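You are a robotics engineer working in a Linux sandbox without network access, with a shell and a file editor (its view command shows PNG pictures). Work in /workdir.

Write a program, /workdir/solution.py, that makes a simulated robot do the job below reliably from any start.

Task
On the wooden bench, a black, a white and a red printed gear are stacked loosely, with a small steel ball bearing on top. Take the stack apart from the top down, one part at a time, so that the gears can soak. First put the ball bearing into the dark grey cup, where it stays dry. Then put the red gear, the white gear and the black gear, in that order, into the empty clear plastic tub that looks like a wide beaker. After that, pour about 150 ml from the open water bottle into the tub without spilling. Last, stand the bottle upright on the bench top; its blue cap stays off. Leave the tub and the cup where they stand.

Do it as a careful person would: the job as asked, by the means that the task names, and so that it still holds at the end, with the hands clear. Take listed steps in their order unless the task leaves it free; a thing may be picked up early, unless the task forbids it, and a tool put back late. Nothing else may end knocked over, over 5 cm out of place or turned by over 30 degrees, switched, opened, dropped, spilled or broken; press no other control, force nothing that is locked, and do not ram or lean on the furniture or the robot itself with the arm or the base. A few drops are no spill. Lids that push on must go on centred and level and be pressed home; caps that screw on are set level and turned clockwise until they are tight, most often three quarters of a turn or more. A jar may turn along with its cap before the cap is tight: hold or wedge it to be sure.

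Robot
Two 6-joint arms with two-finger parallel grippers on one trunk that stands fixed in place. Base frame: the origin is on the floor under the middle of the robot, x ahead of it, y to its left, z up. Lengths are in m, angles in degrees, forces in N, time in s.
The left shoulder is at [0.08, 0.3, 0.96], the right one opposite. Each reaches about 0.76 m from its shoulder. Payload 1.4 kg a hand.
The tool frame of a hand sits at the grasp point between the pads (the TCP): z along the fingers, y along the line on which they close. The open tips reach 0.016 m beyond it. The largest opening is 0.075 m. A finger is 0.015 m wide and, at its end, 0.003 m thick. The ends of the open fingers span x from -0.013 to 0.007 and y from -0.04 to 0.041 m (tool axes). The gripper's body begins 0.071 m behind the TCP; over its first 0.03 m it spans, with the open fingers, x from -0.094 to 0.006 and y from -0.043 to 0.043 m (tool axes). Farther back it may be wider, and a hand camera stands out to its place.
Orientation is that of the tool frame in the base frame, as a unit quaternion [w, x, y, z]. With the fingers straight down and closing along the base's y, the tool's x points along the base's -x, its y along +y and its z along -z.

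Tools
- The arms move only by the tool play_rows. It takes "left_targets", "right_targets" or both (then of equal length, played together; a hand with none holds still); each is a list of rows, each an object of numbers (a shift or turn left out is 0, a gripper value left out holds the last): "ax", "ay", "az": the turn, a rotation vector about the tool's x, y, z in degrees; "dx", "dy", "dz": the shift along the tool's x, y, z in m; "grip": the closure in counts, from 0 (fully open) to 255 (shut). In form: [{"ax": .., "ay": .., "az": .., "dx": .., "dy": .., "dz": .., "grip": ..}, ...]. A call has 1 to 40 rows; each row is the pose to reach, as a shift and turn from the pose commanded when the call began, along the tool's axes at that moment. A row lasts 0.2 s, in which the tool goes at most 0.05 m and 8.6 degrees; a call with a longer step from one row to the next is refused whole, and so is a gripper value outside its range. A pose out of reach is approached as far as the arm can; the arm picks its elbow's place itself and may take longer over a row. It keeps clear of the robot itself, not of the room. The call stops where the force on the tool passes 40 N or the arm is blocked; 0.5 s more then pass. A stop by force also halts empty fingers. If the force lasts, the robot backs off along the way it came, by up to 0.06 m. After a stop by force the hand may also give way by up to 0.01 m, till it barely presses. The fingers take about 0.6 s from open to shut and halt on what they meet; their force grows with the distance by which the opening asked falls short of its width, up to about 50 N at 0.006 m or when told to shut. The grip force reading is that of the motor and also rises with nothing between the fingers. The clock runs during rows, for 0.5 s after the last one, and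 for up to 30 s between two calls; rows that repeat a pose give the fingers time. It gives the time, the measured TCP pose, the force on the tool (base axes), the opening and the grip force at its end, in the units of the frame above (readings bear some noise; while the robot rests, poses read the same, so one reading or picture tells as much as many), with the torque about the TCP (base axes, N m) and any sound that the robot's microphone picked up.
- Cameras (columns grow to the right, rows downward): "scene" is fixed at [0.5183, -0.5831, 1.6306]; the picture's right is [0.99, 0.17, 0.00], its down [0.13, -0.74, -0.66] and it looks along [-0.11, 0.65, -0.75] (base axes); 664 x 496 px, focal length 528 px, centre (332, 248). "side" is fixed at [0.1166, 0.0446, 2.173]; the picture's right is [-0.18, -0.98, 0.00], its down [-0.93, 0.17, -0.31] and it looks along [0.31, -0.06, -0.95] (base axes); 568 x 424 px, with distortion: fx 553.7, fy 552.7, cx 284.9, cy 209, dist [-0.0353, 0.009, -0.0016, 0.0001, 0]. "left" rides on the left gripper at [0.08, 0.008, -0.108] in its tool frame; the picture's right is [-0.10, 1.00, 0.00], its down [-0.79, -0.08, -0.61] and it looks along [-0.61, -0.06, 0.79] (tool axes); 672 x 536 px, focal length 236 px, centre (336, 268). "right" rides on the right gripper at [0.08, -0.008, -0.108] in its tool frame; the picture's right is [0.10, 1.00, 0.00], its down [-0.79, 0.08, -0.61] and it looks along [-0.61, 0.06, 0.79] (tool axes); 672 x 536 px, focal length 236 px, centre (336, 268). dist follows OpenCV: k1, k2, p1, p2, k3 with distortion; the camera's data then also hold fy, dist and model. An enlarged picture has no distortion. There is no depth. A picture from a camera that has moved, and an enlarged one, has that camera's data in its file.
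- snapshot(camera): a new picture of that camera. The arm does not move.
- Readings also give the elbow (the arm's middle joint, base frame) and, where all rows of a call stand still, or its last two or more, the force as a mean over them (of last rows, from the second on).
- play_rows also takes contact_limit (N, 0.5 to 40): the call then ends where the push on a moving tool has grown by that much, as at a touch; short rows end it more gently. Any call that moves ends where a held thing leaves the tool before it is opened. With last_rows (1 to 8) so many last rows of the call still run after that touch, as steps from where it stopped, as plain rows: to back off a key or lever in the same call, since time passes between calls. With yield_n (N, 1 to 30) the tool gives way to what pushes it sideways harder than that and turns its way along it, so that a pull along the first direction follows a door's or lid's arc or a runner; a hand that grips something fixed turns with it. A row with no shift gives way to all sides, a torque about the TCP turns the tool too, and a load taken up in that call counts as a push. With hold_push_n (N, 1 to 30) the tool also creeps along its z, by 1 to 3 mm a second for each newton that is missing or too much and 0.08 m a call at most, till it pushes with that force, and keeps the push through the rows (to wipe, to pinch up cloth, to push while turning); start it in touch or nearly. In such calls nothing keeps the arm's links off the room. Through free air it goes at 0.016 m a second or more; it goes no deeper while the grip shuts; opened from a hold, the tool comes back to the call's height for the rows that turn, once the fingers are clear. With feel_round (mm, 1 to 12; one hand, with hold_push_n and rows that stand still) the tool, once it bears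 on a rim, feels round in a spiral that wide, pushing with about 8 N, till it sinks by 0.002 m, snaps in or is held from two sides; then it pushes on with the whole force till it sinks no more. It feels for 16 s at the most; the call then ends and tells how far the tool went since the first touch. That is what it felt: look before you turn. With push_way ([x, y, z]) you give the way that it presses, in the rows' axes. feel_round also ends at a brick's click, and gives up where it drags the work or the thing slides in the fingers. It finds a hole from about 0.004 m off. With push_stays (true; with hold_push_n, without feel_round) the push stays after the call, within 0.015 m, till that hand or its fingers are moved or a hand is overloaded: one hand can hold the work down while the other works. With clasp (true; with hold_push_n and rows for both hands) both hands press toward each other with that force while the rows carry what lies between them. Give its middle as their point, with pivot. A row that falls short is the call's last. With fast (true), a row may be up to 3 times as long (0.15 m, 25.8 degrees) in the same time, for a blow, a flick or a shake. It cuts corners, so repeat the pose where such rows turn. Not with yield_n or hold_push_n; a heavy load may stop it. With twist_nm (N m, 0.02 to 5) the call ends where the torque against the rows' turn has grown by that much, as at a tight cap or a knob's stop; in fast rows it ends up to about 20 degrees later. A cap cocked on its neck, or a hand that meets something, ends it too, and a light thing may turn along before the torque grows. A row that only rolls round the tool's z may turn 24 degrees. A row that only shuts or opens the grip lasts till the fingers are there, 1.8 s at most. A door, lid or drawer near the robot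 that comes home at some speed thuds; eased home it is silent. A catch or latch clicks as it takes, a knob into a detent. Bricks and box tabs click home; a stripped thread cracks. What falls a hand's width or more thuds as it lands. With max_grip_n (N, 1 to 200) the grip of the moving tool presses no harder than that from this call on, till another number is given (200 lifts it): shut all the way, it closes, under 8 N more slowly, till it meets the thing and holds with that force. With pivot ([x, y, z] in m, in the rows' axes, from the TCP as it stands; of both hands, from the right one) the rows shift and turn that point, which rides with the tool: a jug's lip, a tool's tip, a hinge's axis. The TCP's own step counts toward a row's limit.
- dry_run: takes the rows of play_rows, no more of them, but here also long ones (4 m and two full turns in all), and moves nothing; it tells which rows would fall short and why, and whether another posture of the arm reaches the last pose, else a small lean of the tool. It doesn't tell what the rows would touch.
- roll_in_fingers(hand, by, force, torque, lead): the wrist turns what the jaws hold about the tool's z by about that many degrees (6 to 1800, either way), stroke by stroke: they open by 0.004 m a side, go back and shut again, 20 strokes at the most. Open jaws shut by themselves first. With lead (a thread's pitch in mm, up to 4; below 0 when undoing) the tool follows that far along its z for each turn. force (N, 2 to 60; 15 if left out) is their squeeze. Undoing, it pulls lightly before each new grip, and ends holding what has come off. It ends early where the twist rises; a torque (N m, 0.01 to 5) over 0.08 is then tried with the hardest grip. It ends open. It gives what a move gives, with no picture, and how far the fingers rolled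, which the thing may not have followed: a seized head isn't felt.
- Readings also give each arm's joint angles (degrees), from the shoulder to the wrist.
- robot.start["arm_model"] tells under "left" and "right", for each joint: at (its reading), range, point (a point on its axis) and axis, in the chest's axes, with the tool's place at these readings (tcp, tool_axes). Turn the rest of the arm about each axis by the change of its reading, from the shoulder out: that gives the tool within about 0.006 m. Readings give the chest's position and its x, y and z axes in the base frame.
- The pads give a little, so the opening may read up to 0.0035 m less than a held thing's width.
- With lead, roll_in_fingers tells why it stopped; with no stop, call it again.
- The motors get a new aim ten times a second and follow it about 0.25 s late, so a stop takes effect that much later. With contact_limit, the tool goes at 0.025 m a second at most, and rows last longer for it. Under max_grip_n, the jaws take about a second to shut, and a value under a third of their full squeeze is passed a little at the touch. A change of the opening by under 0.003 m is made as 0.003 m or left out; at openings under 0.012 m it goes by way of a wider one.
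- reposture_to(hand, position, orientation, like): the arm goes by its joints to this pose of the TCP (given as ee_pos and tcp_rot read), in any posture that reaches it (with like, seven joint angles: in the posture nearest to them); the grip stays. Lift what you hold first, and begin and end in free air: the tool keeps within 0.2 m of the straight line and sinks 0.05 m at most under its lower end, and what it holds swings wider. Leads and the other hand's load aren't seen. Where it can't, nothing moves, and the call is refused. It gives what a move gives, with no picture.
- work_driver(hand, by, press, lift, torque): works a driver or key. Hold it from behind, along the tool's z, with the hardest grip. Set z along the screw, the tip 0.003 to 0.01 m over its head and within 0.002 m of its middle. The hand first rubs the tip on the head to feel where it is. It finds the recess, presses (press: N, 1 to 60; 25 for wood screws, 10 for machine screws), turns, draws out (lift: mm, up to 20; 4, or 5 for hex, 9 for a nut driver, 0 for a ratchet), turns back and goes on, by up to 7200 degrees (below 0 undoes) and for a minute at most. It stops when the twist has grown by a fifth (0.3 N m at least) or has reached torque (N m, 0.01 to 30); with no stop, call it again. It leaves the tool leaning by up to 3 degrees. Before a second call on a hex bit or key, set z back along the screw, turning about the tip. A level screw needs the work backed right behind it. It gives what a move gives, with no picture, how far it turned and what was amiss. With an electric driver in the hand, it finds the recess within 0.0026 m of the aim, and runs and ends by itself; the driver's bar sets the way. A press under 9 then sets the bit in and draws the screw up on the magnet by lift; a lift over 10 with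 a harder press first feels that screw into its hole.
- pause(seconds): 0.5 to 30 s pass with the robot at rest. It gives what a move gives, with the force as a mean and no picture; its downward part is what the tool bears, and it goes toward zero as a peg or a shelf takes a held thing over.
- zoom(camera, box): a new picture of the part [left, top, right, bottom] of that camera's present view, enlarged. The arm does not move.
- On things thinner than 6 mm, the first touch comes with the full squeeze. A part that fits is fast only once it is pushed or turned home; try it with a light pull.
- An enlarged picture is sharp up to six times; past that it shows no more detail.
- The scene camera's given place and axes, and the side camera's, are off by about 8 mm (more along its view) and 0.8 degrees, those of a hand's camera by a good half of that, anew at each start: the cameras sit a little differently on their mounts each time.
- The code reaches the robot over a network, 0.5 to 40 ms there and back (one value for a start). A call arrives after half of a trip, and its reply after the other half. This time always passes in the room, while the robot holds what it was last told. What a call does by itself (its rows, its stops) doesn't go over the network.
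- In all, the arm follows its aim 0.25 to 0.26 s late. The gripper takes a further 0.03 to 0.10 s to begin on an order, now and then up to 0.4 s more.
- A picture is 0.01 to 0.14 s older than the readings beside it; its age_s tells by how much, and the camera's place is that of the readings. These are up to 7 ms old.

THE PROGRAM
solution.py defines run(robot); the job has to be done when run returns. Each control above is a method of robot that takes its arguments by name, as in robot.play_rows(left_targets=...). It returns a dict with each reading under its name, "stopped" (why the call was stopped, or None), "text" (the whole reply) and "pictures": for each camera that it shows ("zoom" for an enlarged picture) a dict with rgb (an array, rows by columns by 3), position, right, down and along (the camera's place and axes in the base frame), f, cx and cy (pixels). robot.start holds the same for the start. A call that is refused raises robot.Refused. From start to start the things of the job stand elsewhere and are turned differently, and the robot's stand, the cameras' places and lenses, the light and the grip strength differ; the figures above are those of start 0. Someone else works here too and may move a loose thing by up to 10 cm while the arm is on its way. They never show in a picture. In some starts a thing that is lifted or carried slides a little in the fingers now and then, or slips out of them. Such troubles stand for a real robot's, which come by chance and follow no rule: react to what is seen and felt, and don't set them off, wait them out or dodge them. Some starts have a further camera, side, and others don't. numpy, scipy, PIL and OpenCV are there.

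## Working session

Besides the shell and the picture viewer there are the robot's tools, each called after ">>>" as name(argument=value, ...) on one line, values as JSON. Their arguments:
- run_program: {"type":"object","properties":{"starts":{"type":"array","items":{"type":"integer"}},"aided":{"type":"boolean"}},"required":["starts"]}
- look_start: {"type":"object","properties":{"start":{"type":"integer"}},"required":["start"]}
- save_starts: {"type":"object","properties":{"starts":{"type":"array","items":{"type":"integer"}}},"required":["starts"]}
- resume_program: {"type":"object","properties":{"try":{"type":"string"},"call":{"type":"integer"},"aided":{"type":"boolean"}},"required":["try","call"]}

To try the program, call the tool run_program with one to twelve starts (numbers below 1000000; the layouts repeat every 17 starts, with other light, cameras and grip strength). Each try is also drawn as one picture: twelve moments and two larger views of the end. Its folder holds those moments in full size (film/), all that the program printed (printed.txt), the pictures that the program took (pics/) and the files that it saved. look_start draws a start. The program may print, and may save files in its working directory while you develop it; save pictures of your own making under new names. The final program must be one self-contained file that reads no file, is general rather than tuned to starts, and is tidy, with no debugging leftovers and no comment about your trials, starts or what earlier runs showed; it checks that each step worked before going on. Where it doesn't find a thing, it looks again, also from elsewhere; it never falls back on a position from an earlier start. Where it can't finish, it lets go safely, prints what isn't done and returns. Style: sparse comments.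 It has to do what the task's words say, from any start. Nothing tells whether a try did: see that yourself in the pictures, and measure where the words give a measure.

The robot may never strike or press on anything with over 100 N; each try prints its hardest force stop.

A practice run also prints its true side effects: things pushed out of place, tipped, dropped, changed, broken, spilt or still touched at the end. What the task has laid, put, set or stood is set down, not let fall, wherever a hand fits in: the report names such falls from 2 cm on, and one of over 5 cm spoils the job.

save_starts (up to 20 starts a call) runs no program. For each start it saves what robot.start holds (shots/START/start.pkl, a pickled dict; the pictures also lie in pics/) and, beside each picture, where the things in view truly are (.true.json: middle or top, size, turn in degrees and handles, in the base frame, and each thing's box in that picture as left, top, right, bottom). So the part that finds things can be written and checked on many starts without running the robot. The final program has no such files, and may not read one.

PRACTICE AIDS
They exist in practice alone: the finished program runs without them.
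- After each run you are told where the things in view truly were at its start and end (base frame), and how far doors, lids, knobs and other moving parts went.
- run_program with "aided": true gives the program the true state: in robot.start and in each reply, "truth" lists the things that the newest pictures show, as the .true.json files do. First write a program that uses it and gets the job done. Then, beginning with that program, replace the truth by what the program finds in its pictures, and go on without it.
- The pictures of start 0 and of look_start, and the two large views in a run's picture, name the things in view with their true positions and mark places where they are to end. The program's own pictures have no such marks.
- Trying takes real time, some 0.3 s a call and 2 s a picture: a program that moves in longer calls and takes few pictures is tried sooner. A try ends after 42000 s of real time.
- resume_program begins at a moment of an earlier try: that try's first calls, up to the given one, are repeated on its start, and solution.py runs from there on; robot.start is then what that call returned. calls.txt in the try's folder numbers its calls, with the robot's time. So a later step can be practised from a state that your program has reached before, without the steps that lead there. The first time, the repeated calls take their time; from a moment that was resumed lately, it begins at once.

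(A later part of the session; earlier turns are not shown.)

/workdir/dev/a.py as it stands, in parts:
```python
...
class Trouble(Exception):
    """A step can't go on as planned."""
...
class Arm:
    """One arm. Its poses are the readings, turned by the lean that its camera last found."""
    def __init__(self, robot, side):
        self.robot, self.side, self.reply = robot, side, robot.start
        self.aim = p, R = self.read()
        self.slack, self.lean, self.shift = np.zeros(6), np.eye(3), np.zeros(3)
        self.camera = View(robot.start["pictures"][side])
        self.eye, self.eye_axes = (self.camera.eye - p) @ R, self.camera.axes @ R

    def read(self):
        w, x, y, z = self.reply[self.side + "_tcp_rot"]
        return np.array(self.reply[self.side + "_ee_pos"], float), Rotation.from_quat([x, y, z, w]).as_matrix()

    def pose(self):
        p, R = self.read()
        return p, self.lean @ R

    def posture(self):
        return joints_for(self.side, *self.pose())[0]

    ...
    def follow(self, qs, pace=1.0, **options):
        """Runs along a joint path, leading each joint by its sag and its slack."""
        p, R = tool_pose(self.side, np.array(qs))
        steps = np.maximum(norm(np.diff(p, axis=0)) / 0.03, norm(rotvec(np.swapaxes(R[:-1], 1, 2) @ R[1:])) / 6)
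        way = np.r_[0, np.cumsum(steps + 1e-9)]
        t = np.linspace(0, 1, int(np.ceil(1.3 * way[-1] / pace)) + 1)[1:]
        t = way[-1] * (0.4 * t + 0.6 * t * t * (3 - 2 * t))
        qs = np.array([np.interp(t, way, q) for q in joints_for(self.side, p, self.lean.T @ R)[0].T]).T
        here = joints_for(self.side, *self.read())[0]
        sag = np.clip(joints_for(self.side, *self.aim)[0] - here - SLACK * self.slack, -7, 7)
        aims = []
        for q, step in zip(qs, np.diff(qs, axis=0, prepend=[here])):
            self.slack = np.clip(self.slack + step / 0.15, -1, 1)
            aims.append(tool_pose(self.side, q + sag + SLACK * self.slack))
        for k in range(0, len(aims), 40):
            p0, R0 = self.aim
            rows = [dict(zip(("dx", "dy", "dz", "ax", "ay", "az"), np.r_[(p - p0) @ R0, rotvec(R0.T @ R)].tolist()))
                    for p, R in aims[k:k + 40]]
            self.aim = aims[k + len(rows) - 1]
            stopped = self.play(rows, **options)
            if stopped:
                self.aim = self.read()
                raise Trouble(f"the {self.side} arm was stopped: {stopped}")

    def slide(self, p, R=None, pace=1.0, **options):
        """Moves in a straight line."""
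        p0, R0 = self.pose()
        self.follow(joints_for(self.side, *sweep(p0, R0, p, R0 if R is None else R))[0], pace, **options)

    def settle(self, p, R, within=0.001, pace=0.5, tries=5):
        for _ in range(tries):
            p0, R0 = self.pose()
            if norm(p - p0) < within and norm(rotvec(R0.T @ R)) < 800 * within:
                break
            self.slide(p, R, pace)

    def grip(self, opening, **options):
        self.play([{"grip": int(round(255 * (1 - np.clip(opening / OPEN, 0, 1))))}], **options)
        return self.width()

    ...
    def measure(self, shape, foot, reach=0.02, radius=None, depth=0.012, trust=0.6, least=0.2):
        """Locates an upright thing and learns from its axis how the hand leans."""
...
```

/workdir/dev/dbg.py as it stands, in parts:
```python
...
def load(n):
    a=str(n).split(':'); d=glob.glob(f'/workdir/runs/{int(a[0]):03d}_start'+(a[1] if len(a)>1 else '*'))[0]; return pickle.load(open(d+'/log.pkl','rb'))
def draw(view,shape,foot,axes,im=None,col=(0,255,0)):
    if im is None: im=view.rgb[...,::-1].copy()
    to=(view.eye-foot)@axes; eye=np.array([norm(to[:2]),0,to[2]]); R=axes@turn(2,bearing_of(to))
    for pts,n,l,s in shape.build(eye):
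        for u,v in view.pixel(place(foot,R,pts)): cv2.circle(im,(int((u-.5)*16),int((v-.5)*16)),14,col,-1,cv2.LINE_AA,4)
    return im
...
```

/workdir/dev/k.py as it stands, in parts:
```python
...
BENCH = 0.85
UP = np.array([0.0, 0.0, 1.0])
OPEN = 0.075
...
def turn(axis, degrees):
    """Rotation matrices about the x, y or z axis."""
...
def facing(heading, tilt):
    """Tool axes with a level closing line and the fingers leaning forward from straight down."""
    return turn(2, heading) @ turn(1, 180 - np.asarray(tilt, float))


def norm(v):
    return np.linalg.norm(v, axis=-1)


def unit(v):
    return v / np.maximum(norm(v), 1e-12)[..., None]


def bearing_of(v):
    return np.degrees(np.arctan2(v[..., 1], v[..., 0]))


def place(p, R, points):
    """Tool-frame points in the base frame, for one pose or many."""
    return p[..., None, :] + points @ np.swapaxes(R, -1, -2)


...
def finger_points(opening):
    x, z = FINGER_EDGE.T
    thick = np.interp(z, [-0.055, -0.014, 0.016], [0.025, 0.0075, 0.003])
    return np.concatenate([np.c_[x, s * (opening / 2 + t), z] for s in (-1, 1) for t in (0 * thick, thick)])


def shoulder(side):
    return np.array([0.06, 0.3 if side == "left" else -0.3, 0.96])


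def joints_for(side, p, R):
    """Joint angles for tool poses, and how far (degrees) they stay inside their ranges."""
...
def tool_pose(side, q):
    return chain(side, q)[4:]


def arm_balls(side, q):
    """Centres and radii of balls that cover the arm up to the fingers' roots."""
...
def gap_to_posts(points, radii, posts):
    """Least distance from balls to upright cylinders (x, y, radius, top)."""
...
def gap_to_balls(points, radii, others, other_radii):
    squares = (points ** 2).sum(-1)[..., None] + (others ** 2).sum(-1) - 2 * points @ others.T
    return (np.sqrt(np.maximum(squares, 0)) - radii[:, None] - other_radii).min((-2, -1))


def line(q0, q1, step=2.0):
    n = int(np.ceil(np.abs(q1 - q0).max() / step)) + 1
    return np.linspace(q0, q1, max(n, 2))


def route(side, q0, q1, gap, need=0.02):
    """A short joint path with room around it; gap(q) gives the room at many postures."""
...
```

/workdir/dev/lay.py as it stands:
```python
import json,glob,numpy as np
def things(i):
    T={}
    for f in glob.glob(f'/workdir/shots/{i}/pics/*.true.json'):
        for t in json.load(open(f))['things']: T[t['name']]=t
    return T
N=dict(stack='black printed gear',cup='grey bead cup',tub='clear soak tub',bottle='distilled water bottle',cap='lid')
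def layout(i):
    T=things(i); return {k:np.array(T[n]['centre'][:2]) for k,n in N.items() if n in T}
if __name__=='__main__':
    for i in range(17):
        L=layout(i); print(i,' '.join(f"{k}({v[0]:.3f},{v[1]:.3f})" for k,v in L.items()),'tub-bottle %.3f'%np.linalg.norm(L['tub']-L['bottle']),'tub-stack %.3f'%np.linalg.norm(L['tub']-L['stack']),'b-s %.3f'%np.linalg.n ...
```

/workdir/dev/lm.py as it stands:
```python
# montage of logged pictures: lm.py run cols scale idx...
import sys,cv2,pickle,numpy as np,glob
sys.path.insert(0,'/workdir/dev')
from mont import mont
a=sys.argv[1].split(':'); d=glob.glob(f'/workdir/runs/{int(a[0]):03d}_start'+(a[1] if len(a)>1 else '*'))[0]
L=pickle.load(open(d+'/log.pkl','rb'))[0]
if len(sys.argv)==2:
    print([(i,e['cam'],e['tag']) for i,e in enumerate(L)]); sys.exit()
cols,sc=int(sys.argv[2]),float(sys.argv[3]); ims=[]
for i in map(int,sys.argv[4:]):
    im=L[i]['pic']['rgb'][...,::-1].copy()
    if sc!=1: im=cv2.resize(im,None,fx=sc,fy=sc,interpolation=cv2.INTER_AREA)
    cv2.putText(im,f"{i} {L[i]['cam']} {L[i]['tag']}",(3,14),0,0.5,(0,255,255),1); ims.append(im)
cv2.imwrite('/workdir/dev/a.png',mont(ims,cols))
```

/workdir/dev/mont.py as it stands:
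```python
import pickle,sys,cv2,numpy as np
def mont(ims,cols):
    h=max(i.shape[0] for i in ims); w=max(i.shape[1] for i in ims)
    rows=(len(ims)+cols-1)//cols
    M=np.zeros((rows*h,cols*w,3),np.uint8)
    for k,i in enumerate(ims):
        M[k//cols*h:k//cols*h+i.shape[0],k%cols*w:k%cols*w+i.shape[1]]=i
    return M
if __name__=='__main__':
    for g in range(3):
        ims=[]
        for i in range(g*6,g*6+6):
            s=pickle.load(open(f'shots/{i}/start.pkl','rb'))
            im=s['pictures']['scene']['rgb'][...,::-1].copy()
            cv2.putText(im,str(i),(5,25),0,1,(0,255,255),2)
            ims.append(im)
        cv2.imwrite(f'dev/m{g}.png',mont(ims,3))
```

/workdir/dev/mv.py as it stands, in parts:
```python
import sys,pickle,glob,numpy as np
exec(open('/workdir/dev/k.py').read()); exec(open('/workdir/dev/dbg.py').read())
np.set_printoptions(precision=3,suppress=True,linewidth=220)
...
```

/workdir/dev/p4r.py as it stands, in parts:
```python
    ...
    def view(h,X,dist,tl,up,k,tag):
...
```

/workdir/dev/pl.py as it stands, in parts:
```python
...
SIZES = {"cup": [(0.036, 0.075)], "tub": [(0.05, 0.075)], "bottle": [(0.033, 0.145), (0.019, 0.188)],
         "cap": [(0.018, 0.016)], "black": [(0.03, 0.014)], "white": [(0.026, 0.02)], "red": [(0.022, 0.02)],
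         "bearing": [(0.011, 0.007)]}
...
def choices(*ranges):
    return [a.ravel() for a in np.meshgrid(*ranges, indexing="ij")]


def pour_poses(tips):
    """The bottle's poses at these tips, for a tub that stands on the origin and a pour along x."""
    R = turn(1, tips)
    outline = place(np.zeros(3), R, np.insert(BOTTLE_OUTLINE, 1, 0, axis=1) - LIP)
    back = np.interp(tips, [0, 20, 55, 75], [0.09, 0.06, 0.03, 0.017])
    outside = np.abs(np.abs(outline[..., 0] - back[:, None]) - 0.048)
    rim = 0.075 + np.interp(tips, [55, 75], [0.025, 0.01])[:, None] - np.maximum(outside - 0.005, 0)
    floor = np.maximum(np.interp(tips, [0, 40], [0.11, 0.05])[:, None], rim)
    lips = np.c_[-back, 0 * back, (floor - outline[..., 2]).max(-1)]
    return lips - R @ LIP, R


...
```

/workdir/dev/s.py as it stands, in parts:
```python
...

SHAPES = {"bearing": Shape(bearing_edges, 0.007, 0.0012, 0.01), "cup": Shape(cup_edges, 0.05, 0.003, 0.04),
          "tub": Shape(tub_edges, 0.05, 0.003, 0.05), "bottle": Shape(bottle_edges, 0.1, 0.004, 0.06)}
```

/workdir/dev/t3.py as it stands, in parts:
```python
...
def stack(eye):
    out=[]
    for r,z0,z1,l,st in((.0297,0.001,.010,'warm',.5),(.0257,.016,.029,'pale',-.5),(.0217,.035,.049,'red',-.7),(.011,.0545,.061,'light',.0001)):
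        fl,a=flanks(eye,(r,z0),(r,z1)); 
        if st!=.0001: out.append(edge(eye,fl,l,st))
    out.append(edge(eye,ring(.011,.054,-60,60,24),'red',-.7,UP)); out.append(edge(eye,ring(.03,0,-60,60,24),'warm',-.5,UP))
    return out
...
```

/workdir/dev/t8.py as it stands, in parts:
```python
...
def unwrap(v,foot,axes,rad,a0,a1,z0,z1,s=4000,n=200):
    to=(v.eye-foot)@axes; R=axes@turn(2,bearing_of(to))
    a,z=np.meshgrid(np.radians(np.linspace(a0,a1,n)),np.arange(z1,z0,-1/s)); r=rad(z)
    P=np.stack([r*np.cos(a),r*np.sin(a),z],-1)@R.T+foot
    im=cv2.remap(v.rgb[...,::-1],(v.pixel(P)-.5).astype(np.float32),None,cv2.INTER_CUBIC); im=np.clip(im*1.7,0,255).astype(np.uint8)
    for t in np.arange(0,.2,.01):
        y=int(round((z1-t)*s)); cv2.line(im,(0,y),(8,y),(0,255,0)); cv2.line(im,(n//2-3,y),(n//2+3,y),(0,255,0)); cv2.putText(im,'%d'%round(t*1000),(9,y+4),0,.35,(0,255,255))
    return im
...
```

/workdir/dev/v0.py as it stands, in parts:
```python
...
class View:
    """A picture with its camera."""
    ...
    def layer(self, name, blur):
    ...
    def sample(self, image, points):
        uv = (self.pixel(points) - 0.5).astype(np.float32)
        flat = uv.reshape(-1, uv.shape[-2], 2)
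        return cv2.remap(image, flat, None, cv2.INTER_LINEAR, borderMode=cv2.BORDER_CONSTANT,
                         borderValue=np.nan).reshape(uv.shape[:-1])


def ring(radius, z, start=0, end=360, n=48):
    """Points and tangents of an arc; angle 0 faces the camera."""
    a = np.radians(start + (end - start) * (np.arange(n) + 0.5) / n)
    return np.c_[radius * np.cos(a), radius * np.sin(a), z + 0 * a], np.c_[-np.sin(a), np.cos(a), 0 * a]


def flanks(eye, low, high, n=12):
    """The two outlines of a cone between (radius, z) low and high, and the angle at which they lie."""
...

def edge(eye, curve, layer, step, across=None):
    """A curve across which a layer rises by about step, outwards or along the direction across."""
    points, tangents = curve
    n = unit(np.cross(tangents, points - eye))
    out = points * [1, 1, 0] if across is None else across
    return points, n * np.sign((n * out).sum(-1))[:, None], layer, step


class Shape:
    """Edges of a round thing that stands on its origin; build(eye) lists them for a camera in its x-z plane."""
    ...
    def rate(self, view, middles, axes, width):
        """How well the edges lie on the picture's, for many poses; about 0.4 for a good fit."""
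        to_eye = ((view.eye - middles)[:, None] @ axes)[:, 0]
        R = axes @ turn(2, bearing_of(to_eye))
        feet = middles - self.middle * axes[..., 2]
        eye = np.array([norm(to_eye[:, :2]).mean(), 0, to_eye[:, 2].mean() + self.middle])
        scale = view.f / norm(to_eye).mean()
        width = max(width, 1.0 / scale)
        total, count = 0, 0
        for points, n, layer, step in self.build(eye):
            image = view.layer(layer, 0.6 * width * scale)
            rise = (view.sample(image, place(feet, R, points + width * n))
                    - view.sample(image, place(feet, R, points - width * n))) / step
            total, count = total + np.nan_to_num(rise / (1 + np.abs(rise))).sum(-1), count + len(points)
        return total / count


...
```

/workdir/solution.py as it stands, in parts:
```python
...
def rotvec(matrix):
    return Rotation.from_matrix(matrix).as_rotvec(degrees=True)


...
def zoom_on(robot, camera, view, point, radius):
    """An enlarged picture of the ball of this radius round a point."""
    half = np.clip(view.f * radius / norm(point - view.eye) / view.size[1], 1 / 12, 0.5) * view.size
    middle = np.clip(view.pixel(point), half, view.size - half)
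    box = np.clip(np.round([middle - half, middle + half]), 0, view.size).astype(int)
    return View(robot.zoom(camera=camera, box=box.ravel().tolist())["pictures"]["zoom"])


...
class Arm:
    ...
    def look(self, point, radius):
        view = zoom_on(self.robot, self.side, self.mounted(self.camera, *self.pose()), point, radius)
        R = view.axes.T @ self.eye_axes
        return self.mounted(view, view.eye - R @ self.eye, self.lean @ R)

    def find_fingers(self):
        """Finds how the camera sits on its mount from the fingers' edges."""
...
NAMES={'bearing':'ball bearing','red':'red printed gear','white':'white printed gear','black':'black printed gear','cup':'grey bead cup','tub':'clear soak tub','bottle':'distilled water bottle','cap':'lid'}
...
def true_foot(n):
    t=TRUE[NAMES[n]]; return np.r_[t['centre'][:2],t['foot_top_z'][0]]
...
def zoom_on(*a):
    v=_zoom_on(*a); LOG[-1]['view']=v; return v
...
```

View /workdir/dev/a.png

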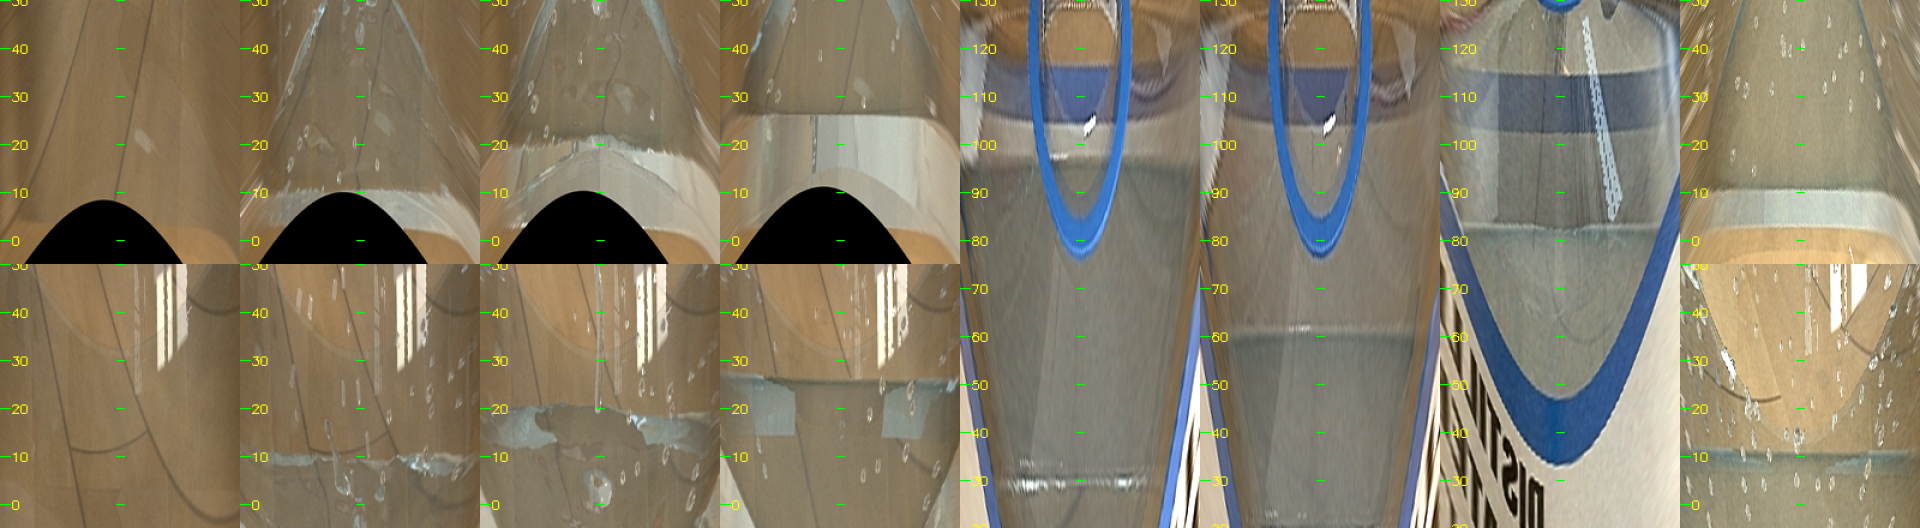

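```bash
cd /workdir
python3 - <<'E'
p='dev/v0.py'; s=open(p).read()
s=s.replace('def edge(eye, curve, layer, step, across=None):','def edge(eye, curve, layer, step, across=None, rough=0.0):').replace("[:, None], layer, step\n","[:, None], layer, step, rough\n")
s=s.replace('''        for points, n, layer, step in self.build(eye):
            image = view.layer(layer, 0.6 * width * scale)
            rise = (view.sample(image, place(feet, R, points + width * n))
                    - view.sample(image, place(feet, R, points - width * n))) / step
''','''        for points, n, layer, step, rough in self.build(eye):
            span = max(width, rough)
            image = view.layer(layer, 0.6 * span * scale)
            rise = (view.sample(image, place(feet, R, points + span * n))
                    - view.sample(image, place(feet, R, points - span * n))) / step
''')
open(p,'w').write(s)
p='dev/dbg.py'; s=open(p).read(); s=s.replace("for pts,n,l,s in shape","for pts,*_ in shape"); open(p,'w').write(s)
p='dev/s.py'; s=open(p).read()
a=s.index("SHAPES =")
s=s[:a]+'''def gear(radius, height, layer, step):
    def edges(eye):
        sides, a = flanks(eye, (radius - 0.0003, 0.001), (radius - 0.0003, height - 0.001))
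        return [edge(eye, sides, layer, step, rough=0.0005),
                edge(eye, ring(radius - 0.002, height, a, 360 - a, 28), layer, step, rough=0.0012),
                edge(eye, ring(radius - 0.002, 0, -a, a, 28), layer, step, rough=0.0012)]
    return Shape(edges, height / 2, 0.0025, radius)


SHAPES = {"bearing": Shape(bearing_edges, 0.007, 0.0012, 0.01), "cup": Shape(cup_edges, 0.05, 0.003, 0.04),
          "tub": Shape(tub_edges, 0.05, 0.003, 0.05), "bottle": Shape(bottle_edges, 0.1, 0.004, 0.06),
          "red": gear(0.022, 0.017, "red", -0.7), "white": gear(0.026, 0.017, "pale", -0.5),
          "black": gear(0.03, 0.011, "dark", -0.7)}
'''
open(p,'w').write(s)
p='dev/pl.py'; s=open(p).read()
s=s.replace('''def pour_poses''','''def part_outline(part):
    radius, height = SIZES[part][0]
    return np.concatenate([ring(radius, z, n=16)[0] for z in (0, height)])


def deepest(vessel, points):
    """The lowest height of an origin at which its points (many sets of them) clear a vessel's wall."""
    low, high = INSIDE[vessel]
    out = norm(points[..., :2]) + 0.003
    lowest = np.where(out > high, 0.079, np.interp(out, [low, high], [0.0, 0.075]))
    return (lowest - points[..., 2]).max(-1)


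def pour_poses''')
s=s.replace("LIP = ","""PARTS = ("black", "white", "red", "bearing")
GRIP_HEIGHT = {"black": 0.004, "white": 0.006, "red": 0.006, "bearing": -0.0015}
GAPE = {"black": OPEN, "white": OPEN, "red": 0.068, "bearing": 0.034}
INSIDE = {"cup": (0.029, 0.0328), "tub": (0.0384, 0.0465)}
CORNER = np.array([0.006, 0.0, 0.016])
LIP = """)
open(p,'w').write(s)
p='dev/a.py'; s=open(p).read()
s=s.replace("self.slack, self.lean, self.shift = np.zeros(6), np.eye(3), np.zeros(3)","self.slack, self.lean, self.shift, self.offset = np.zeros(6), np.eye(3), np.zeros(3), np.zeros(3)")
s=s.replace('''                raise Trouble(f"the''','''                raise (Slipped if "held thing" in stopped else Trouble)(f"the''')
open(p,'w').write(s)
E
cat > dev/j1.py <<'E'


# ---------------------------------------------------------------- the job

class Job:
    """Holds the things' places as the scene camera sees them; each arm adds its own offset."""

    def __init__(self, robot):
        self.robot = robot
        self.arms = {side: Arm(robot, side) for side in ("left", "right")}
        self.scene = View(robot.start["pictures"]["scene"])
        self.at, self.back = {}, 0.6

    def other(self, arm):
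        return self.arms["left" if arm.side == "right" else "right"]

    def posts(self, arm, skip=()):
        posts = [(0.6, 0, 5, BENCH), (self.back + 5, 0, 5, BENCH + 0.045), (self.back + 5.13, 0, 5, BENCH + 0.35)]
        posts += [(x, y, r, z + h) for name, (x, y, z) in self.at.items() if name not in skip for r, h in SIZES[name]]
        return posts + np.insert(arm.offset, 2, 0)

    def room(self, arm, q, skip=(), opening=None, load=None, within=()):
        """Free space round the arm at many postures. The fingers and their load may enter the things within."""
        balls, radii = arm_balls(arm.side, q)
        other = self.other(arm)
        gap = np.minimum(gap_to_posts(balls, radii, self.posts(arm, skip)),
                         gap_to_balls(balls, radii, *arm_balls(other.side, other.posture())) - 0.06)
        p, R = tool_pose(arm.side, q)
        posts = self.posts(arm, (*skip, *within))[1 if within else 0:]
        gap = np.minimum(gap, gap_to_posts(place(p, R, finger_points(opening or arm.width())), 0, posts))
        if load is not None:
            gap = np.minimum(gap, gap_to_posts(place(p, R, load[:, :3]), load[:, 3], posts))
        return gap

    def travel(self, arm, p, R, pace=1.0, load=None):
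        q, margin = joints_for(arm.side, p, R)
        path = margin > -3 and route(arm.side, arm.posture(), q, lambda q: self.room(arm, q, load=load), 0.025)
        if not path:
            raise Trouble(f"no way for the {arm.side} arm")
        arm.follow(np.concatenate([line(a, b, 1.0) for a, b in zip(path, path[1:])]), pace)

    def park(self, arm):
        s = 1 if arm.side == "left" else -1
        p, arm.lean = np.array([0.28, 0.4 * s, 1.0]), np.eye(3)
        if norm(arm.pose()[0] - p) > 0.03:
            self.travel(arm, p, facing(10 * s, 20))

    def sight(self, arm, name, reach, **options):
        """Measures a thing with a hand's camera."""
        foot = arm.measure(SHAPES[name], self.at[name] + arm.offset, reach, **options)
        if foot is None:
            raise Trouble(f"the {arm.side} camera doesn't find the {name}")
        arm.offset = foot - self.at[name]
        return foot

    def rate_poses(self, arm, stops, R, **options):
        """Scores choices of a row of poses by their free space and by the joints' reserve."""
        q, margin = joints_for(arm.side, stops, R[:, None])
        room, margin = self.room(arm, q, **options).min(-1), margin.min(-1)
        return np.minimum(room, 0.02) + np.minimum(room - 0.008, 0) * 5 + 0.001 * np.minimum(margin, 10) - (margin < 0)

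    def plan_grasp(self, arm, part):
        foot = self.at[part] + arm.offset
        straight = bearing_of(foot - shoulder(arm.side))
        heading, tilt = choices(straight + np.arange(-80, 81, 5), np.arange(20, 56, 2.5))
        R = facing(heading, tilt)
        stops = np.stack([over(foot, part, R, up) for up in (0, 0.035, 0.065)], 1)
        score = self.rate_poses(arm, stops, R, opening=GAPE[part], within=PARTS)
        score -= 0.0004 * np.abs(tilt - 25) + 0.00004 * np.abs(heading - straight)
        i = np.argmax(score)
        return score[i], R[i]

    def plan_release(self, arm, part, vessel, held):
        """The pose at which the held outline comes nearest to what lies in the vessel."""
        foot = self.at[vessel] + arm.offset
        opening = 2 * SIZES[part][0][0] + 0.005
        tilts, aheads = np.arange(10, 56, 2.5), np.arange(-0.016, 0.0161, 0.002)
        R = facing(0, tilts)
        starts = aheads[:, None, None] * [1, 0, 0] - R @ CORNER
        starts[..., 2] = 0
        z = deepest(vessel, place(starts, R, np.r_[finger_points(opening), held]))
        best = np.argmin(z + 0.05 * np.abs(aheads)[:, None], 0), np.arange(len(tilts))
        rest = 0.003 + sum(SIZES[name][0][1] for name, into in self.done.items() if into == vessel)
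        fall = z[best] + (held @ np.swapaxes(R, 1, 2))[..., 2].min(-1) - rest
        spots = starts[best] + (z[best] - np.minimum(fall, 0))[:, None] * UP
        straight = bearing_of(foot - shoulder(arm.side))
        heading, k = choices(straight + np.arange(-80, 81, 5), np.arange(len(tilts)))
        R, spots = facing(heading, tilts[k]), (turn(2, heading) @ spots[k, :, None])[..., 0]
        stops = np.stack([foot + spots, foot + spots * [1, 1, 0] + 0.135 * UP], 1)
        score = self.rate_poses(arm, stops, R, opening=opening, within=(vessel,), skip=(part,))
        slant = np.degrees(np.arccos(np.clip(unit(held[16] - held[0]) @ np.swapaxes(R, 1, 2) @ UP, -1, 1)))
        score -= np.maximum(fall[k], 0) + 5 * np.maximum(fall[k] - 0.04, 0) + 0.0003 * slant + 0.00004 * np.abs(heading - straight)
        i = np.argmax(score)
        return score[i], spots[i], R[i], fall[k[i]]

    def plan_move(self, part, vessel):
        plans = []
        for arm in self.arms.values():
            score, R = self.plan_grasp(arm, part)
            held = (part_outline(part) - over(np.zeros(3), part, R, 0)) @ R
            plans.append((score + self.plan_release(arm, part, vessel, held)[0], arm.side, R))
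        score, side, R = max(plans, key=lambda plan: plan[0])
        if score < -0.5:
            raise Trouble(f"no arm can take the {part} to the {vessel}")
        return self.arms[side], R

    def take(self, arm, part, R):
        """Grips a part and lifts it. Gives its outline in the tool's axes."""
        arm.grip(GAPE[part])
        self.travel(arm, over(self.at[part] + arm.offset, part, R, 0.065), R)
        for up, reach in ((0.035, 0.04), (0.014, 0.012), (0, 0.008), (0, 0.006)):
            foot = self.sight(arm, part, reach, trust=0.6 if part == "bearing" else 0.3)
            arm.settle(over(foot, part, R, up), R, 0.001 if up < 0.02 else 0.003, tries=3)
        p, R = arm.pose()
        width, diameter = arm.grip(0, max_grip_n=20), 2 * SIZES[part][0][0]
        if not diameter - 0.008 < width < diameter + 0.002:
            arm.grip(GAPE[part])
            arm.slide(p + 0.05 * UP, R)
            raise Trouble(f"the fingers missed the {part}")
        arm.slide(p + 0.025 * UP, R, 0.5)
        arm.slide(over(foot, part, R, 0.065), R, 0.5)
        return (part_outline(part) + foot - p) @ R

    def put(self, arm, part, vessel, held):
        _, spot, R, fall = self.plan_release(arm, part, vessel, held)
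        above = spot * [1, 1, 0] + 0.135 * UP
        self.travel(arm, self.at[vessel] + arm.offset + above, R, 0.7, np.r_[held.mean(0), SIZES[part][0][0] + 0.003][None])
        for height, reach in ((0.115, 0.035), (0.095, 0.012), (spot[2], 0.008)):
            foot = self.sight(arm, vessel, reach)
            arm.settle(foot + np.r_[spot[:2], height], R, 0.0015, tries=3)
        arm.grip(2 * SIZES[part][0][0] + 0.005)
        arm.slide(foot + above, R, 0.5)


def over(foot, part, R, up):
    """Where the TCP is when the fingers' lowest corner is this far above its grip on a part."""
    return foot + (GRIP_HEIGHT[part] + up) * UP - R @ CORNER - 0.3 * up * R[..., 2] * [1, 1, 0]
E
cat > dev/t5.py <<'E'
for f in('k','v0','s','a','pl','j1','dbg'): exec(open(f'/workdir/dev/{f}.py').read())
import lay
np.set_printoptions(precision=3,suppress=True,linewidth=200)
class Rb: pass
def ht(R): return '%4.0f/%2.0f'%(bearing_of(R[:,2]),np.degrees(np.arccos(-R[2,2])))
for i in range(17):
    r=Rb(); r.start=pickle.load(open(f'/workdir/shots/{i}/start.pkl','rb')); J=Job(r); L=lay.layout(i); J.done={}
    J.at={k:np.r_[v,BENCH] for k,v in L.items() if k!='stack'}; J.back=L['stack'][0]+.13
    for k,z in zip(PARTS,(0,.014,.034,.054)): J.at[k]=np.r_[L['stack'],BENCH+z]
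    for a in J.arms.values():
        sg=1 if a.side=='left' else -1; a.read=(lambda sg:lambda:(np.array([0.28, 0.4 * sg, 1.0]), facing(10 * sg, 20)))(sg)
    out=''; t0=time.time()
    for part in PARTS[::-1]:
        v='cup' if part=='bearing' else 'tub'
        try: a,R=J.plan_move(part,v)
        except Trouble: out+='| NONE '; continue
        sc=J.plan_grasp(a,part)[0]; held=(part_outline(part)-over(np.zeros(3),part,R,0))@R; s2,spot,R2,fall=J.plan_release(a,part,v,held)
        out+='| %s %s %3.0f> %s %3.0f f%3.0f '%(a.side[0],ht(R),sc*1000,ht(R2),(s2+max(fall,0))*1000,fall*1000); del J.at[part]; J.done[part]=v
    print('%2d'%i,out,'%.1fs'%(time.time()-t0))
E
cd dev; python3 t5.py
```

```text
 0 | l  -35/38  25>  -20/20  25 f 33 | r   29/30  28>    8/13  24 f 14 | r   29/28  29>    8/13  25 f  1 | r   29/28  29>    8/28  30 f -1  0.9s
 1 | l  -26/28  29>  -14/20  28 f 35 | l  -26/28  29>  -42/35  28 f 21 | l  -26/25  30>  -42/25  30 f 10 | l  -26/25  30>  -42/25  30 f -2  0.9s
 2 | l  -30/32  27>   -9/20  26 f 34 | r   34/35  26>   62/20  23 f 17 | r   34/32  27>   67/20  24 f  3 | r   34/32  27>   17/30  29 f -1  0.8s
 3 | l  -26/28  29>  -14/30  29 f 39 | l  -26/28  29>  -39/35  28 f 21 | l  -26/25  25>  -39/30  29 f 10 | l  -21/25  19>  -39/30  28 f -3  0.9s
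 4 | l  -28/40  24>  -14/25  25 f 35 | r    1/48  20>   21/35  26 f 24 | r   -4/48  18>   21/32  26 f  6 | l  -33/38  25>  -38/55  25 f  2  0.9s
 5 | l  -38/30  28>  -30/20  27 f 34 | r   32/25  30>   22/10  26 f 14 | r   27/25  24>   22/10  25 f  0 | r   97/32  22>   22/30  29 f -1  0.9s
 6 | l  -26/28  29>   -4/20  28 f 35 | r   38/40  24>   27/35  28 f 22 | l  -26/25  30>  -39/43  25 f 10 | l  -26/25  30>  -39/43  25 f -4  0.9s
 7 | l  -26/28  29>  -16/23  29 f 36 | r   38/40  24>   17/15  22 f 12 | r   43/40  24>   17/20  24 f  0 | r   53/38  24>   17/35  29 f  0  0.9s
 8 | l  -35/38  25>  -20/38  17 f 43 | r   29/30  28>   16/18  26 f 17 | r   29/28  29>   16/18  27 f  4 | r   29/28  29>   16/28  30 f -1  0.9s
 9 | l  -33/25  30>  -11/20  29 f 35 | r   37/28  29>   23/35  28 f 21 | r   17/28  28>   23/25  29 f  9 | r    7/28  26>   23/28  30 f -1  0.9s
10 | l  -30/32  27>   -7/20  26 f 34 | r   19/35  25>   22/35  30 f 24 | r    9/35  25>   22/30  28 f 10 | l  -45/28  28>  -39/52  23 f -3  0.9s
11 | l  -23/25  30>  -22/20  29 f 35 | r   27/28  29>   13/10  25 f 13 | r   22/25  29>   13/10  26 f  0 | r   17/25  29>   13/25  30 f -2  0.9s
12 | l  -18/38  25>  -17/20  25 f 33 | r   25/48  20>   26/20  22 f 13 | r   25/48  21>   26/25  23 f  1 | l  -13/32  27>  -41/40  28 f -0  0.9s
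13 | l  -28/40  24>  -16/43   6 f 45 | r   11/45  21>   26/20  22 f 13 | r   11/43  15>   26/20  23 f -1 | l  -28/35  26>  -42/43  28 f  1  0.9s
14 | l  -28/40  24>  -19/20  24 f 32 | r   26/43  23>   20/48  29 f 34 | r   16/43  22>   20/45  29 f 18 | r   16/43  19>   20/45  29 f  5  0.9s
15 | l  -30/32  27>  -17/32  28 f 40 | r   34/35  26>   13/35  30 f 24 | r   34/32  27>   13/30  29 f 11 | r   34/32  27>   13/30  29 f -1  0.9s
16 | l   -8/43  22>  -21/32  27 f 38 | r   36/43  17>   19/20  23 f 14 | r   36/50  13>   19/25  23 f -0 | r   36/45  10>   19/38  28 f -1  0.9s
```

```bash
cd /workdir; cat > dev/e2.py <<'E'

def run(robot):
    J = Job(robot); J.done = {}
    def survey():
        robot.snapshot(camera='scene')
        for k in NAMES:
            if NAMES[k] in TRUE and k not in J.done: J.at[k] = true_foot(k)
    survey(); J.back = J.at['black'][0] + .13
    for a in J.arms.values():
        a.slide(a.pose()[0] + 0.05 * UP); J.park(a); TAG[0] = 'tips'; a.find_fingers()
    sight = J.sight
    def spy(arm, name, reach, **kw):
        TAG[0] = name; f = sight(arm, name, reach, **kw); print('  ', name, ((f - true_foot(name)) * 1000).round(1), rotvec(arm.lean)[:2].round(1), end=''); return f
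    J.sight = spy
    for part in PARTS[::-1]:
        v = 'cup' if part == 'bearing' else 'tub'
        for attempt in range(3):
            try:
                TAG[0] = 'survey'; survey(); zoom_on(robot, 'scene', J.scene, J.at[part], .06)
                arm, R = J.plan_move(part, v); J.park(J.other(arm)); print('\n', part, arm.side, end='')
                held = J.take(arm, part, R); print(' w', arm.width(), end='\n    '); at = J.at.pop(part); TAG[0] = 'held'; arm.look(arm.pose()[0], .06)
                J.put(arm, part, v, held); J.done[part] = v; TAG[0] = 'after'; arm.look(J.at[v] + arm.offset + .04 * UP, .08); print(' end', true_foot(part) - true_foot(v), TRUE[NAMES[part]].get('tilt'), end='')
                J.park(arm); break
            except Trouble as e:
                print('\nTROUBLE', e, arm.pose()[0]); TAG[0] = 'trouble'; arm.look(arm.pose()[0], .2); arm.slide(arm.pose()[0] + .05 * UP); J.park(arm)
    TAG[0] = 'end'; zoom_on(robot, 'scene', J.scene, J.at['tub'] + .04 * UP, .08)
E
cat dev/{k,v0,s,a,pl,j1,e2,hook}.py > solution.py
```

```text
(no output)
```

>>> run_program(starts=[0,13], aided=true)

```text
start 0: the program ran to its end; ended at 155 s after 153 calls; force stops 0; side effects: none; picture: runs/013_start0/film.png
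truly, at the start (base frame, m): ball bearing middle [0.54, -0.03, 0.907], turned -90.0 degrees; grey bead cup middle [0.502, 0.136, 0.888], turned -101.0 degrees; red printed gear middle [0.54, -0.03, 0.894], turned -90.0 degrees; clear soak tub middle [0.488, -0.242, 0.888], turned 26.0 degrees; white printed gear middle [0.54, -0.03, 0.874], turned -90.0 degrees; black printed gear middle [0.54, -0.03, 0.857], turned -90.0 degrees; distilled water bottle middle [0.635, -0.195, 0.944], turned -22.0 degrees; finishing bench top top [0.68, 0.11, 0.85], turned -90.0 degrees; lid middle [0.6, -0.38, 0.858], turned -90.0 degrees; tools drawer middle [0.623, 0.36, 0.652], slid to 0.0 (shut 0.0, open 0.38); sponge middle [0.73, 0.24, 0.866]; support scrap middle [0.695, 0.123, 0.86], turned -97.0 degrees; kitchen scale tare button middle [0.714, 0.475, 0.869], slid to -0.0 (shut 0.0, open 0.002); yellow scrap tray middle [0.725, 0.115, 0.87], turned 0.0 degrees; support scrap middle [0.725, 0.115, 0.86], turned -88.0 degrees; support scrap middle [0.755, 0.107, 0.86], turned -79.0 degrees
truly, at the end (base frame, m): ball bearing middle [0.495, 0.138, 0.857], turned -77.0 degrees; grey bead cup middle [0.502, 0.137, 0.888], turned -102.0 degrees; red printed gear middle [0.485, -0.247, 0.864], turned -111.0 degrees; clear soak tub middle [0.487, -0.244, 0.888], turned 25.0 degrees; white printed gear middle [0.474, -0.247, 0.884], turned -113.0 degrees; black printed gear middle [0.5, -0.245, 0.897], turned -111.0 degrees; distilled water bottle middle [0.635, -0.195, 0.944], turned -22.0 degrees; finishing bench top top [0.68, 0.11, 0.85], turned -90.0 degrees; lid middle [0.6, -0.38, 0.858], turned -90.0 degrees
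truly, parts that move: tools drawer slides from 0 (shut) to 380 (open) mm: 0 at the start, 0 to 0 on the way, 0 at the end; kitchen scale tare button slides from 0 (shut) to 2 (open) mm: -0 at the start, -0 to -0 on the way, -0 at the end; brass insert of the grey block slides from 0 (shut) to 6 (open) mm: 0 at the start, 0 to 0 on the way, 0 at the end; brass insert of the green block slides from 0 (shut) to 6 (open) mm: 0 at the start, 0 to 0 on the way, 0 at the end; brass insert of the white block slides from 0 (shut) to 6 (open) mm: 0 at the start, 0 to 0 on the way, 0 at the end

 bearing left   bearing [ 1.4 -5.5  5.5] [1.4 0.2]   bearing [-1.  -5.1  5.3] [2.  0.4]   bearing [-0.7 -4.6  6.5] [2.3 0.5]   bearing [-0.2 -3.5  5.4] [2.3 0.5] w 0.0211
       cup [-0.4  0.7  3.6] [1.9 0.2]   cup [0.1 0.1 3.6] [2.  0.3]   cup [-0.4 -0.4  3.4] [2.  0.4] end [-0.007  0.001  0.004] 0
 red right   red [1.2 4.7 3.6] [ 1.1 -0.7]   red [ 0.2  4.1 -0.1] [ 1.3 -1.6]   red [1.9 2.1 1. ] [ 1.3 -2.2]   red [0.6 2.3 2.5] [ 1.3 -2.6] w 0.043
       tub [ 1.8 -0.2  1.7] [ 0.2 -0.5]   tub [ 0.3 -0.7  1.8] [0.  0.5]   tub [-0.3 -0.8  1.4] [-0.1  1.2] end [-0.003 -0.002  0.004] 0
 white right   white [1.8 5.2 2.7] [ 0.3 -1. ]   white [2.  4.9 2.2] [ 0.3 -1.9]   white [1.9 2.2 2.5] [ 0.4 -2.2]   white [0.7 2.2 2. ] [ 0.5 -2.2] w 0.0512
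       tub [ 1.7 -0.8  1.8] [-0.1 -0.2]   tub [-0.2 -1.5  1.7] [-0.4  0.8]   tub [-0.5 -1.5  2. ] [-0.3  1.1] end [-0.014 -0.003  0.014] 16
 black right   black [3.4 4.9 0.2] [-0.8 -0.4]   black [2.2 3.7 0.9] [-1.3 -0.9]   black [2.6 1.9 1.7] [-1.2 -1.1]   black [1.8 2.1 0.3] [-1.2 -1.1] w 0.0592
       tub [1.6 0.9 2.1] [-0.4  0.4]   tub [0.6 0.4 2.3] [-0.3  1.1]   tub [0.3 0.4 2.1] [-0.2  1.3] end [ 0.013 -0.001  0.031] 14

start 13: the program ran to its end; ended at 157 s after 147 calls; force stops 0; side effects: none; picture: runs/013_start13/film.png
truly, at the start (base frame, m): ball bearing middle [0.59, 0.02, 0.907], turned -90.0 degrees; grey bead cup middle [0.631, 0.141, 0.888], turned -103.0 degrees; red printed gear middle [0.59, 0.02, 0.894], turned -90.0 degrees; clear soak tub middle [0.499, -0.09, 0.888], turned 7.0 degrees; white printed gear middle [0.59, 0.02, 0.874], turned -90.0 degrees; black printed gear middle [0.59, 0.02, 0.857], turned -90.0 degrees; distilled water bottle middle [0.664, -0.187, 0.944], turned 133.0 degrees; finishing bench top top [0.73, 0.16, 0.85], turned -90.0 degrees; lid middle [0.65, -0.33, 0.858], turned -90.0 degrees; support scrap middle [0.745, 0.173, 0.86], turned -97.0 degrees; tools drawer middle [0.673, 0.41, 0.652], slid to 0.0 (shut 0.0, open 0.38); sponge middle [0.78, 0.29, 0.866]; grey printed cover plate middle [0.78, -0.345, 0.86], turned 0.0 degrees; sanding block middle [0.79, -0.24, 0.865], turned -5.0 degrees; yellow scrap tray middle [0.775, 0.165, 0.87], turned 0.0 degrees; support scrap middle [0.775, 0.165, 0.86], turned -88.0 degrees
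truly, at the end (base frame, m): ball bearing middle [0.649, 0.137, 0.857], turned -78.0 degrees; grey bead cup middle [0.631, 0.141, 0.888], turned -103.0 degrees; red printed gear middle [0.528, -0.091, 0.864], turned -85.0 degrees; clear soak tub middle [0.515, -0.101, 0.888], turned 7.0 degrees; white printed gear middle [0.502, -0.104, 0.879], turned -75.0 degrees; black printed gear middle [0.523, -0.112, 0.896], turned -101.0 degrees; distilled water bottle middle [0.664, -0.187, 0.944], turned 133.0 degrees; finishing bench top top [0.73, 0.16, 0.85], turned -90.0 degrees; lid middle [0.65, -0.33, 0.858], turned -90.0 degrees
truly, parts that move: tools drawer slides from 0 (shut) to 380 (open) mm: 0 at the start, 0 to 0 on the way, 0 at the end; brass insert of the white block slides from 0 (shut) to 6 (open) mm: 0 at the start, 0 to 0 on the way, 0 at the end; brass insert of the green block slides from 0 (shut) to 6 (open) mm: 0 at the start, 0 to 0 on the way, 0 at the end; brass insert of the grey block slides from 0 (shut) to 6 (open) mm: 0 at the start, 0 to 0 on the way, 0 at the end

 bearing left   bearing [ 1.7 -8.3  8.7] [1.9 0.8]   bearing [ 0.4 -7.2  9.9] [2.9 1.2]   bearing [ 1.2 -4.6  9.7] [3.5 1.3]   bearing [ 0.2 -4.3  8.7] [3.5 1.3] w 0.0208
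       cup [-0.3 -0.4 10.8] [3.1 1.4]   cup [-0.9  0.2 11.4] [2.9 1.6]   cup [-0.9 -1.1 10.8] [3.  1.7] end [ 0.018 -0.004  0.004] 0
 red right   red [2.1 3.5 2.1] [ 0.5 -1.1]   red [1.9 4.6 2. ] [ 1.1 -1.6]   red [1.  4.2 3.1] [ 1.4 -1.7]   red [1.1 3.2 1.5] [ 1.5 -2.2] w 0.042
       tub [3.  0.1 1.1] [ 1.8 -0.8]   tub [ 2.4 -0.4  1.5] [ 1.7 -0. ]   tub [2.8 0.6 1.3] [0.8 1.9] end [0.004 0.001 0.004] 0
 white right   white [2.5 4.  1.7] [ 0.8 -0.8]   white [2.1 4.7 1.2] [ 1.2 -1.3]   white [2.1 3.1 2. ] [ 1.4 -1.5]   white [2.7 2.2 1.2] [ 1.4 -1.4] w 0.0497
       tub [2.4 0.3 1.4] [ 1.6 -0.3]   tub [1.7 0.5 1.5] [1.6 0.2]   tub [1.2 1.4 1.8] [1.3 0.4] end [-0.012 -0.008  0.012] 17
 black left   black [  3.7 -10.5   8.2] [ 0.8 -0.4]   black [ 2.  -9.4  7.6] [ 1.3 -0.4]   black [ 1.6 -6.   8.4] [ 1.6 -0.6]   black [ 1.4 -5.9  7.7] [ 2.  -0.6] w 0.059
       tub [-1.2 -5.3 12.2] [3.4 0. ]   tub [-3.6 -5.3 13.4] [3.7 0.3]   tub [ 23.3 -18.7  13. ] [ 8.5 -0.6] end [ 0.008 -0.011  0.03 ] 13
```

```bash
cd /workdir; python3 dev/lm.py 13:0
```

```text
[(0, 'scene', ''), (1, 'left', 'tips'), (2, 'right', 'tips'), (3, 'scene', 'survey'), (4, 'scene', 'survey'), (5, 'left', 'bearing'), (6, 'left', 'bearing'), (7, 'left', 'bearing'), (8, 'left', 'bearing'), (9, 'left', 'held'), (10, 'left', 'cup'), (11, 'left', 'cup'), (12, 'left', 'cup'), (13, 'left', 'after'), (14, 'scene', 'survey'), (15, 'scene', 'survey'), (16, 'right', 'red'), (17, 'right', 'red'), (18, 'right', 'red'), (19, 'right', 'red'), (20, 'right', 'held'), (21, 'right', 'tub'), (22, 'right', 'tub'), (23, 'right', 'tub'), (24, 'right', 'after'), (25, 'scene', 'survey'), (26, 'scene', 'survey'), (27, 'right', 'white'), (28, 'right', 'white'), (29, 'right', 'white'), (30, 'right', 'white'), (31, 'right', 'held'), (32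, 'right', 'tub'), (33, 'right', 'tub'), (34, 'right', 'tub'), (35, 'right', 'after'), (36, 'scene', 'survey'), (37, 'scene', 'survey'), (38, 'right', 'black'), (39, 'right', 'black'), (40, 'right', 'black'), (41, 'right', 'black'), (42, 'right', 'held'), (43, 'right', 'tub'), (44, 'right', 'tub'), (45, 'right', 'tub'), (46, 'right', 'after'), (47, 'scene', 'end')]
```

```bash
cd /workdir
python3 dev/lm.py 13:0 5 0.58 5 8 9 10 12 16 19 21 23 24 27 30 32 35 37 38 41 43 45 47
```

```text
(no output)
```

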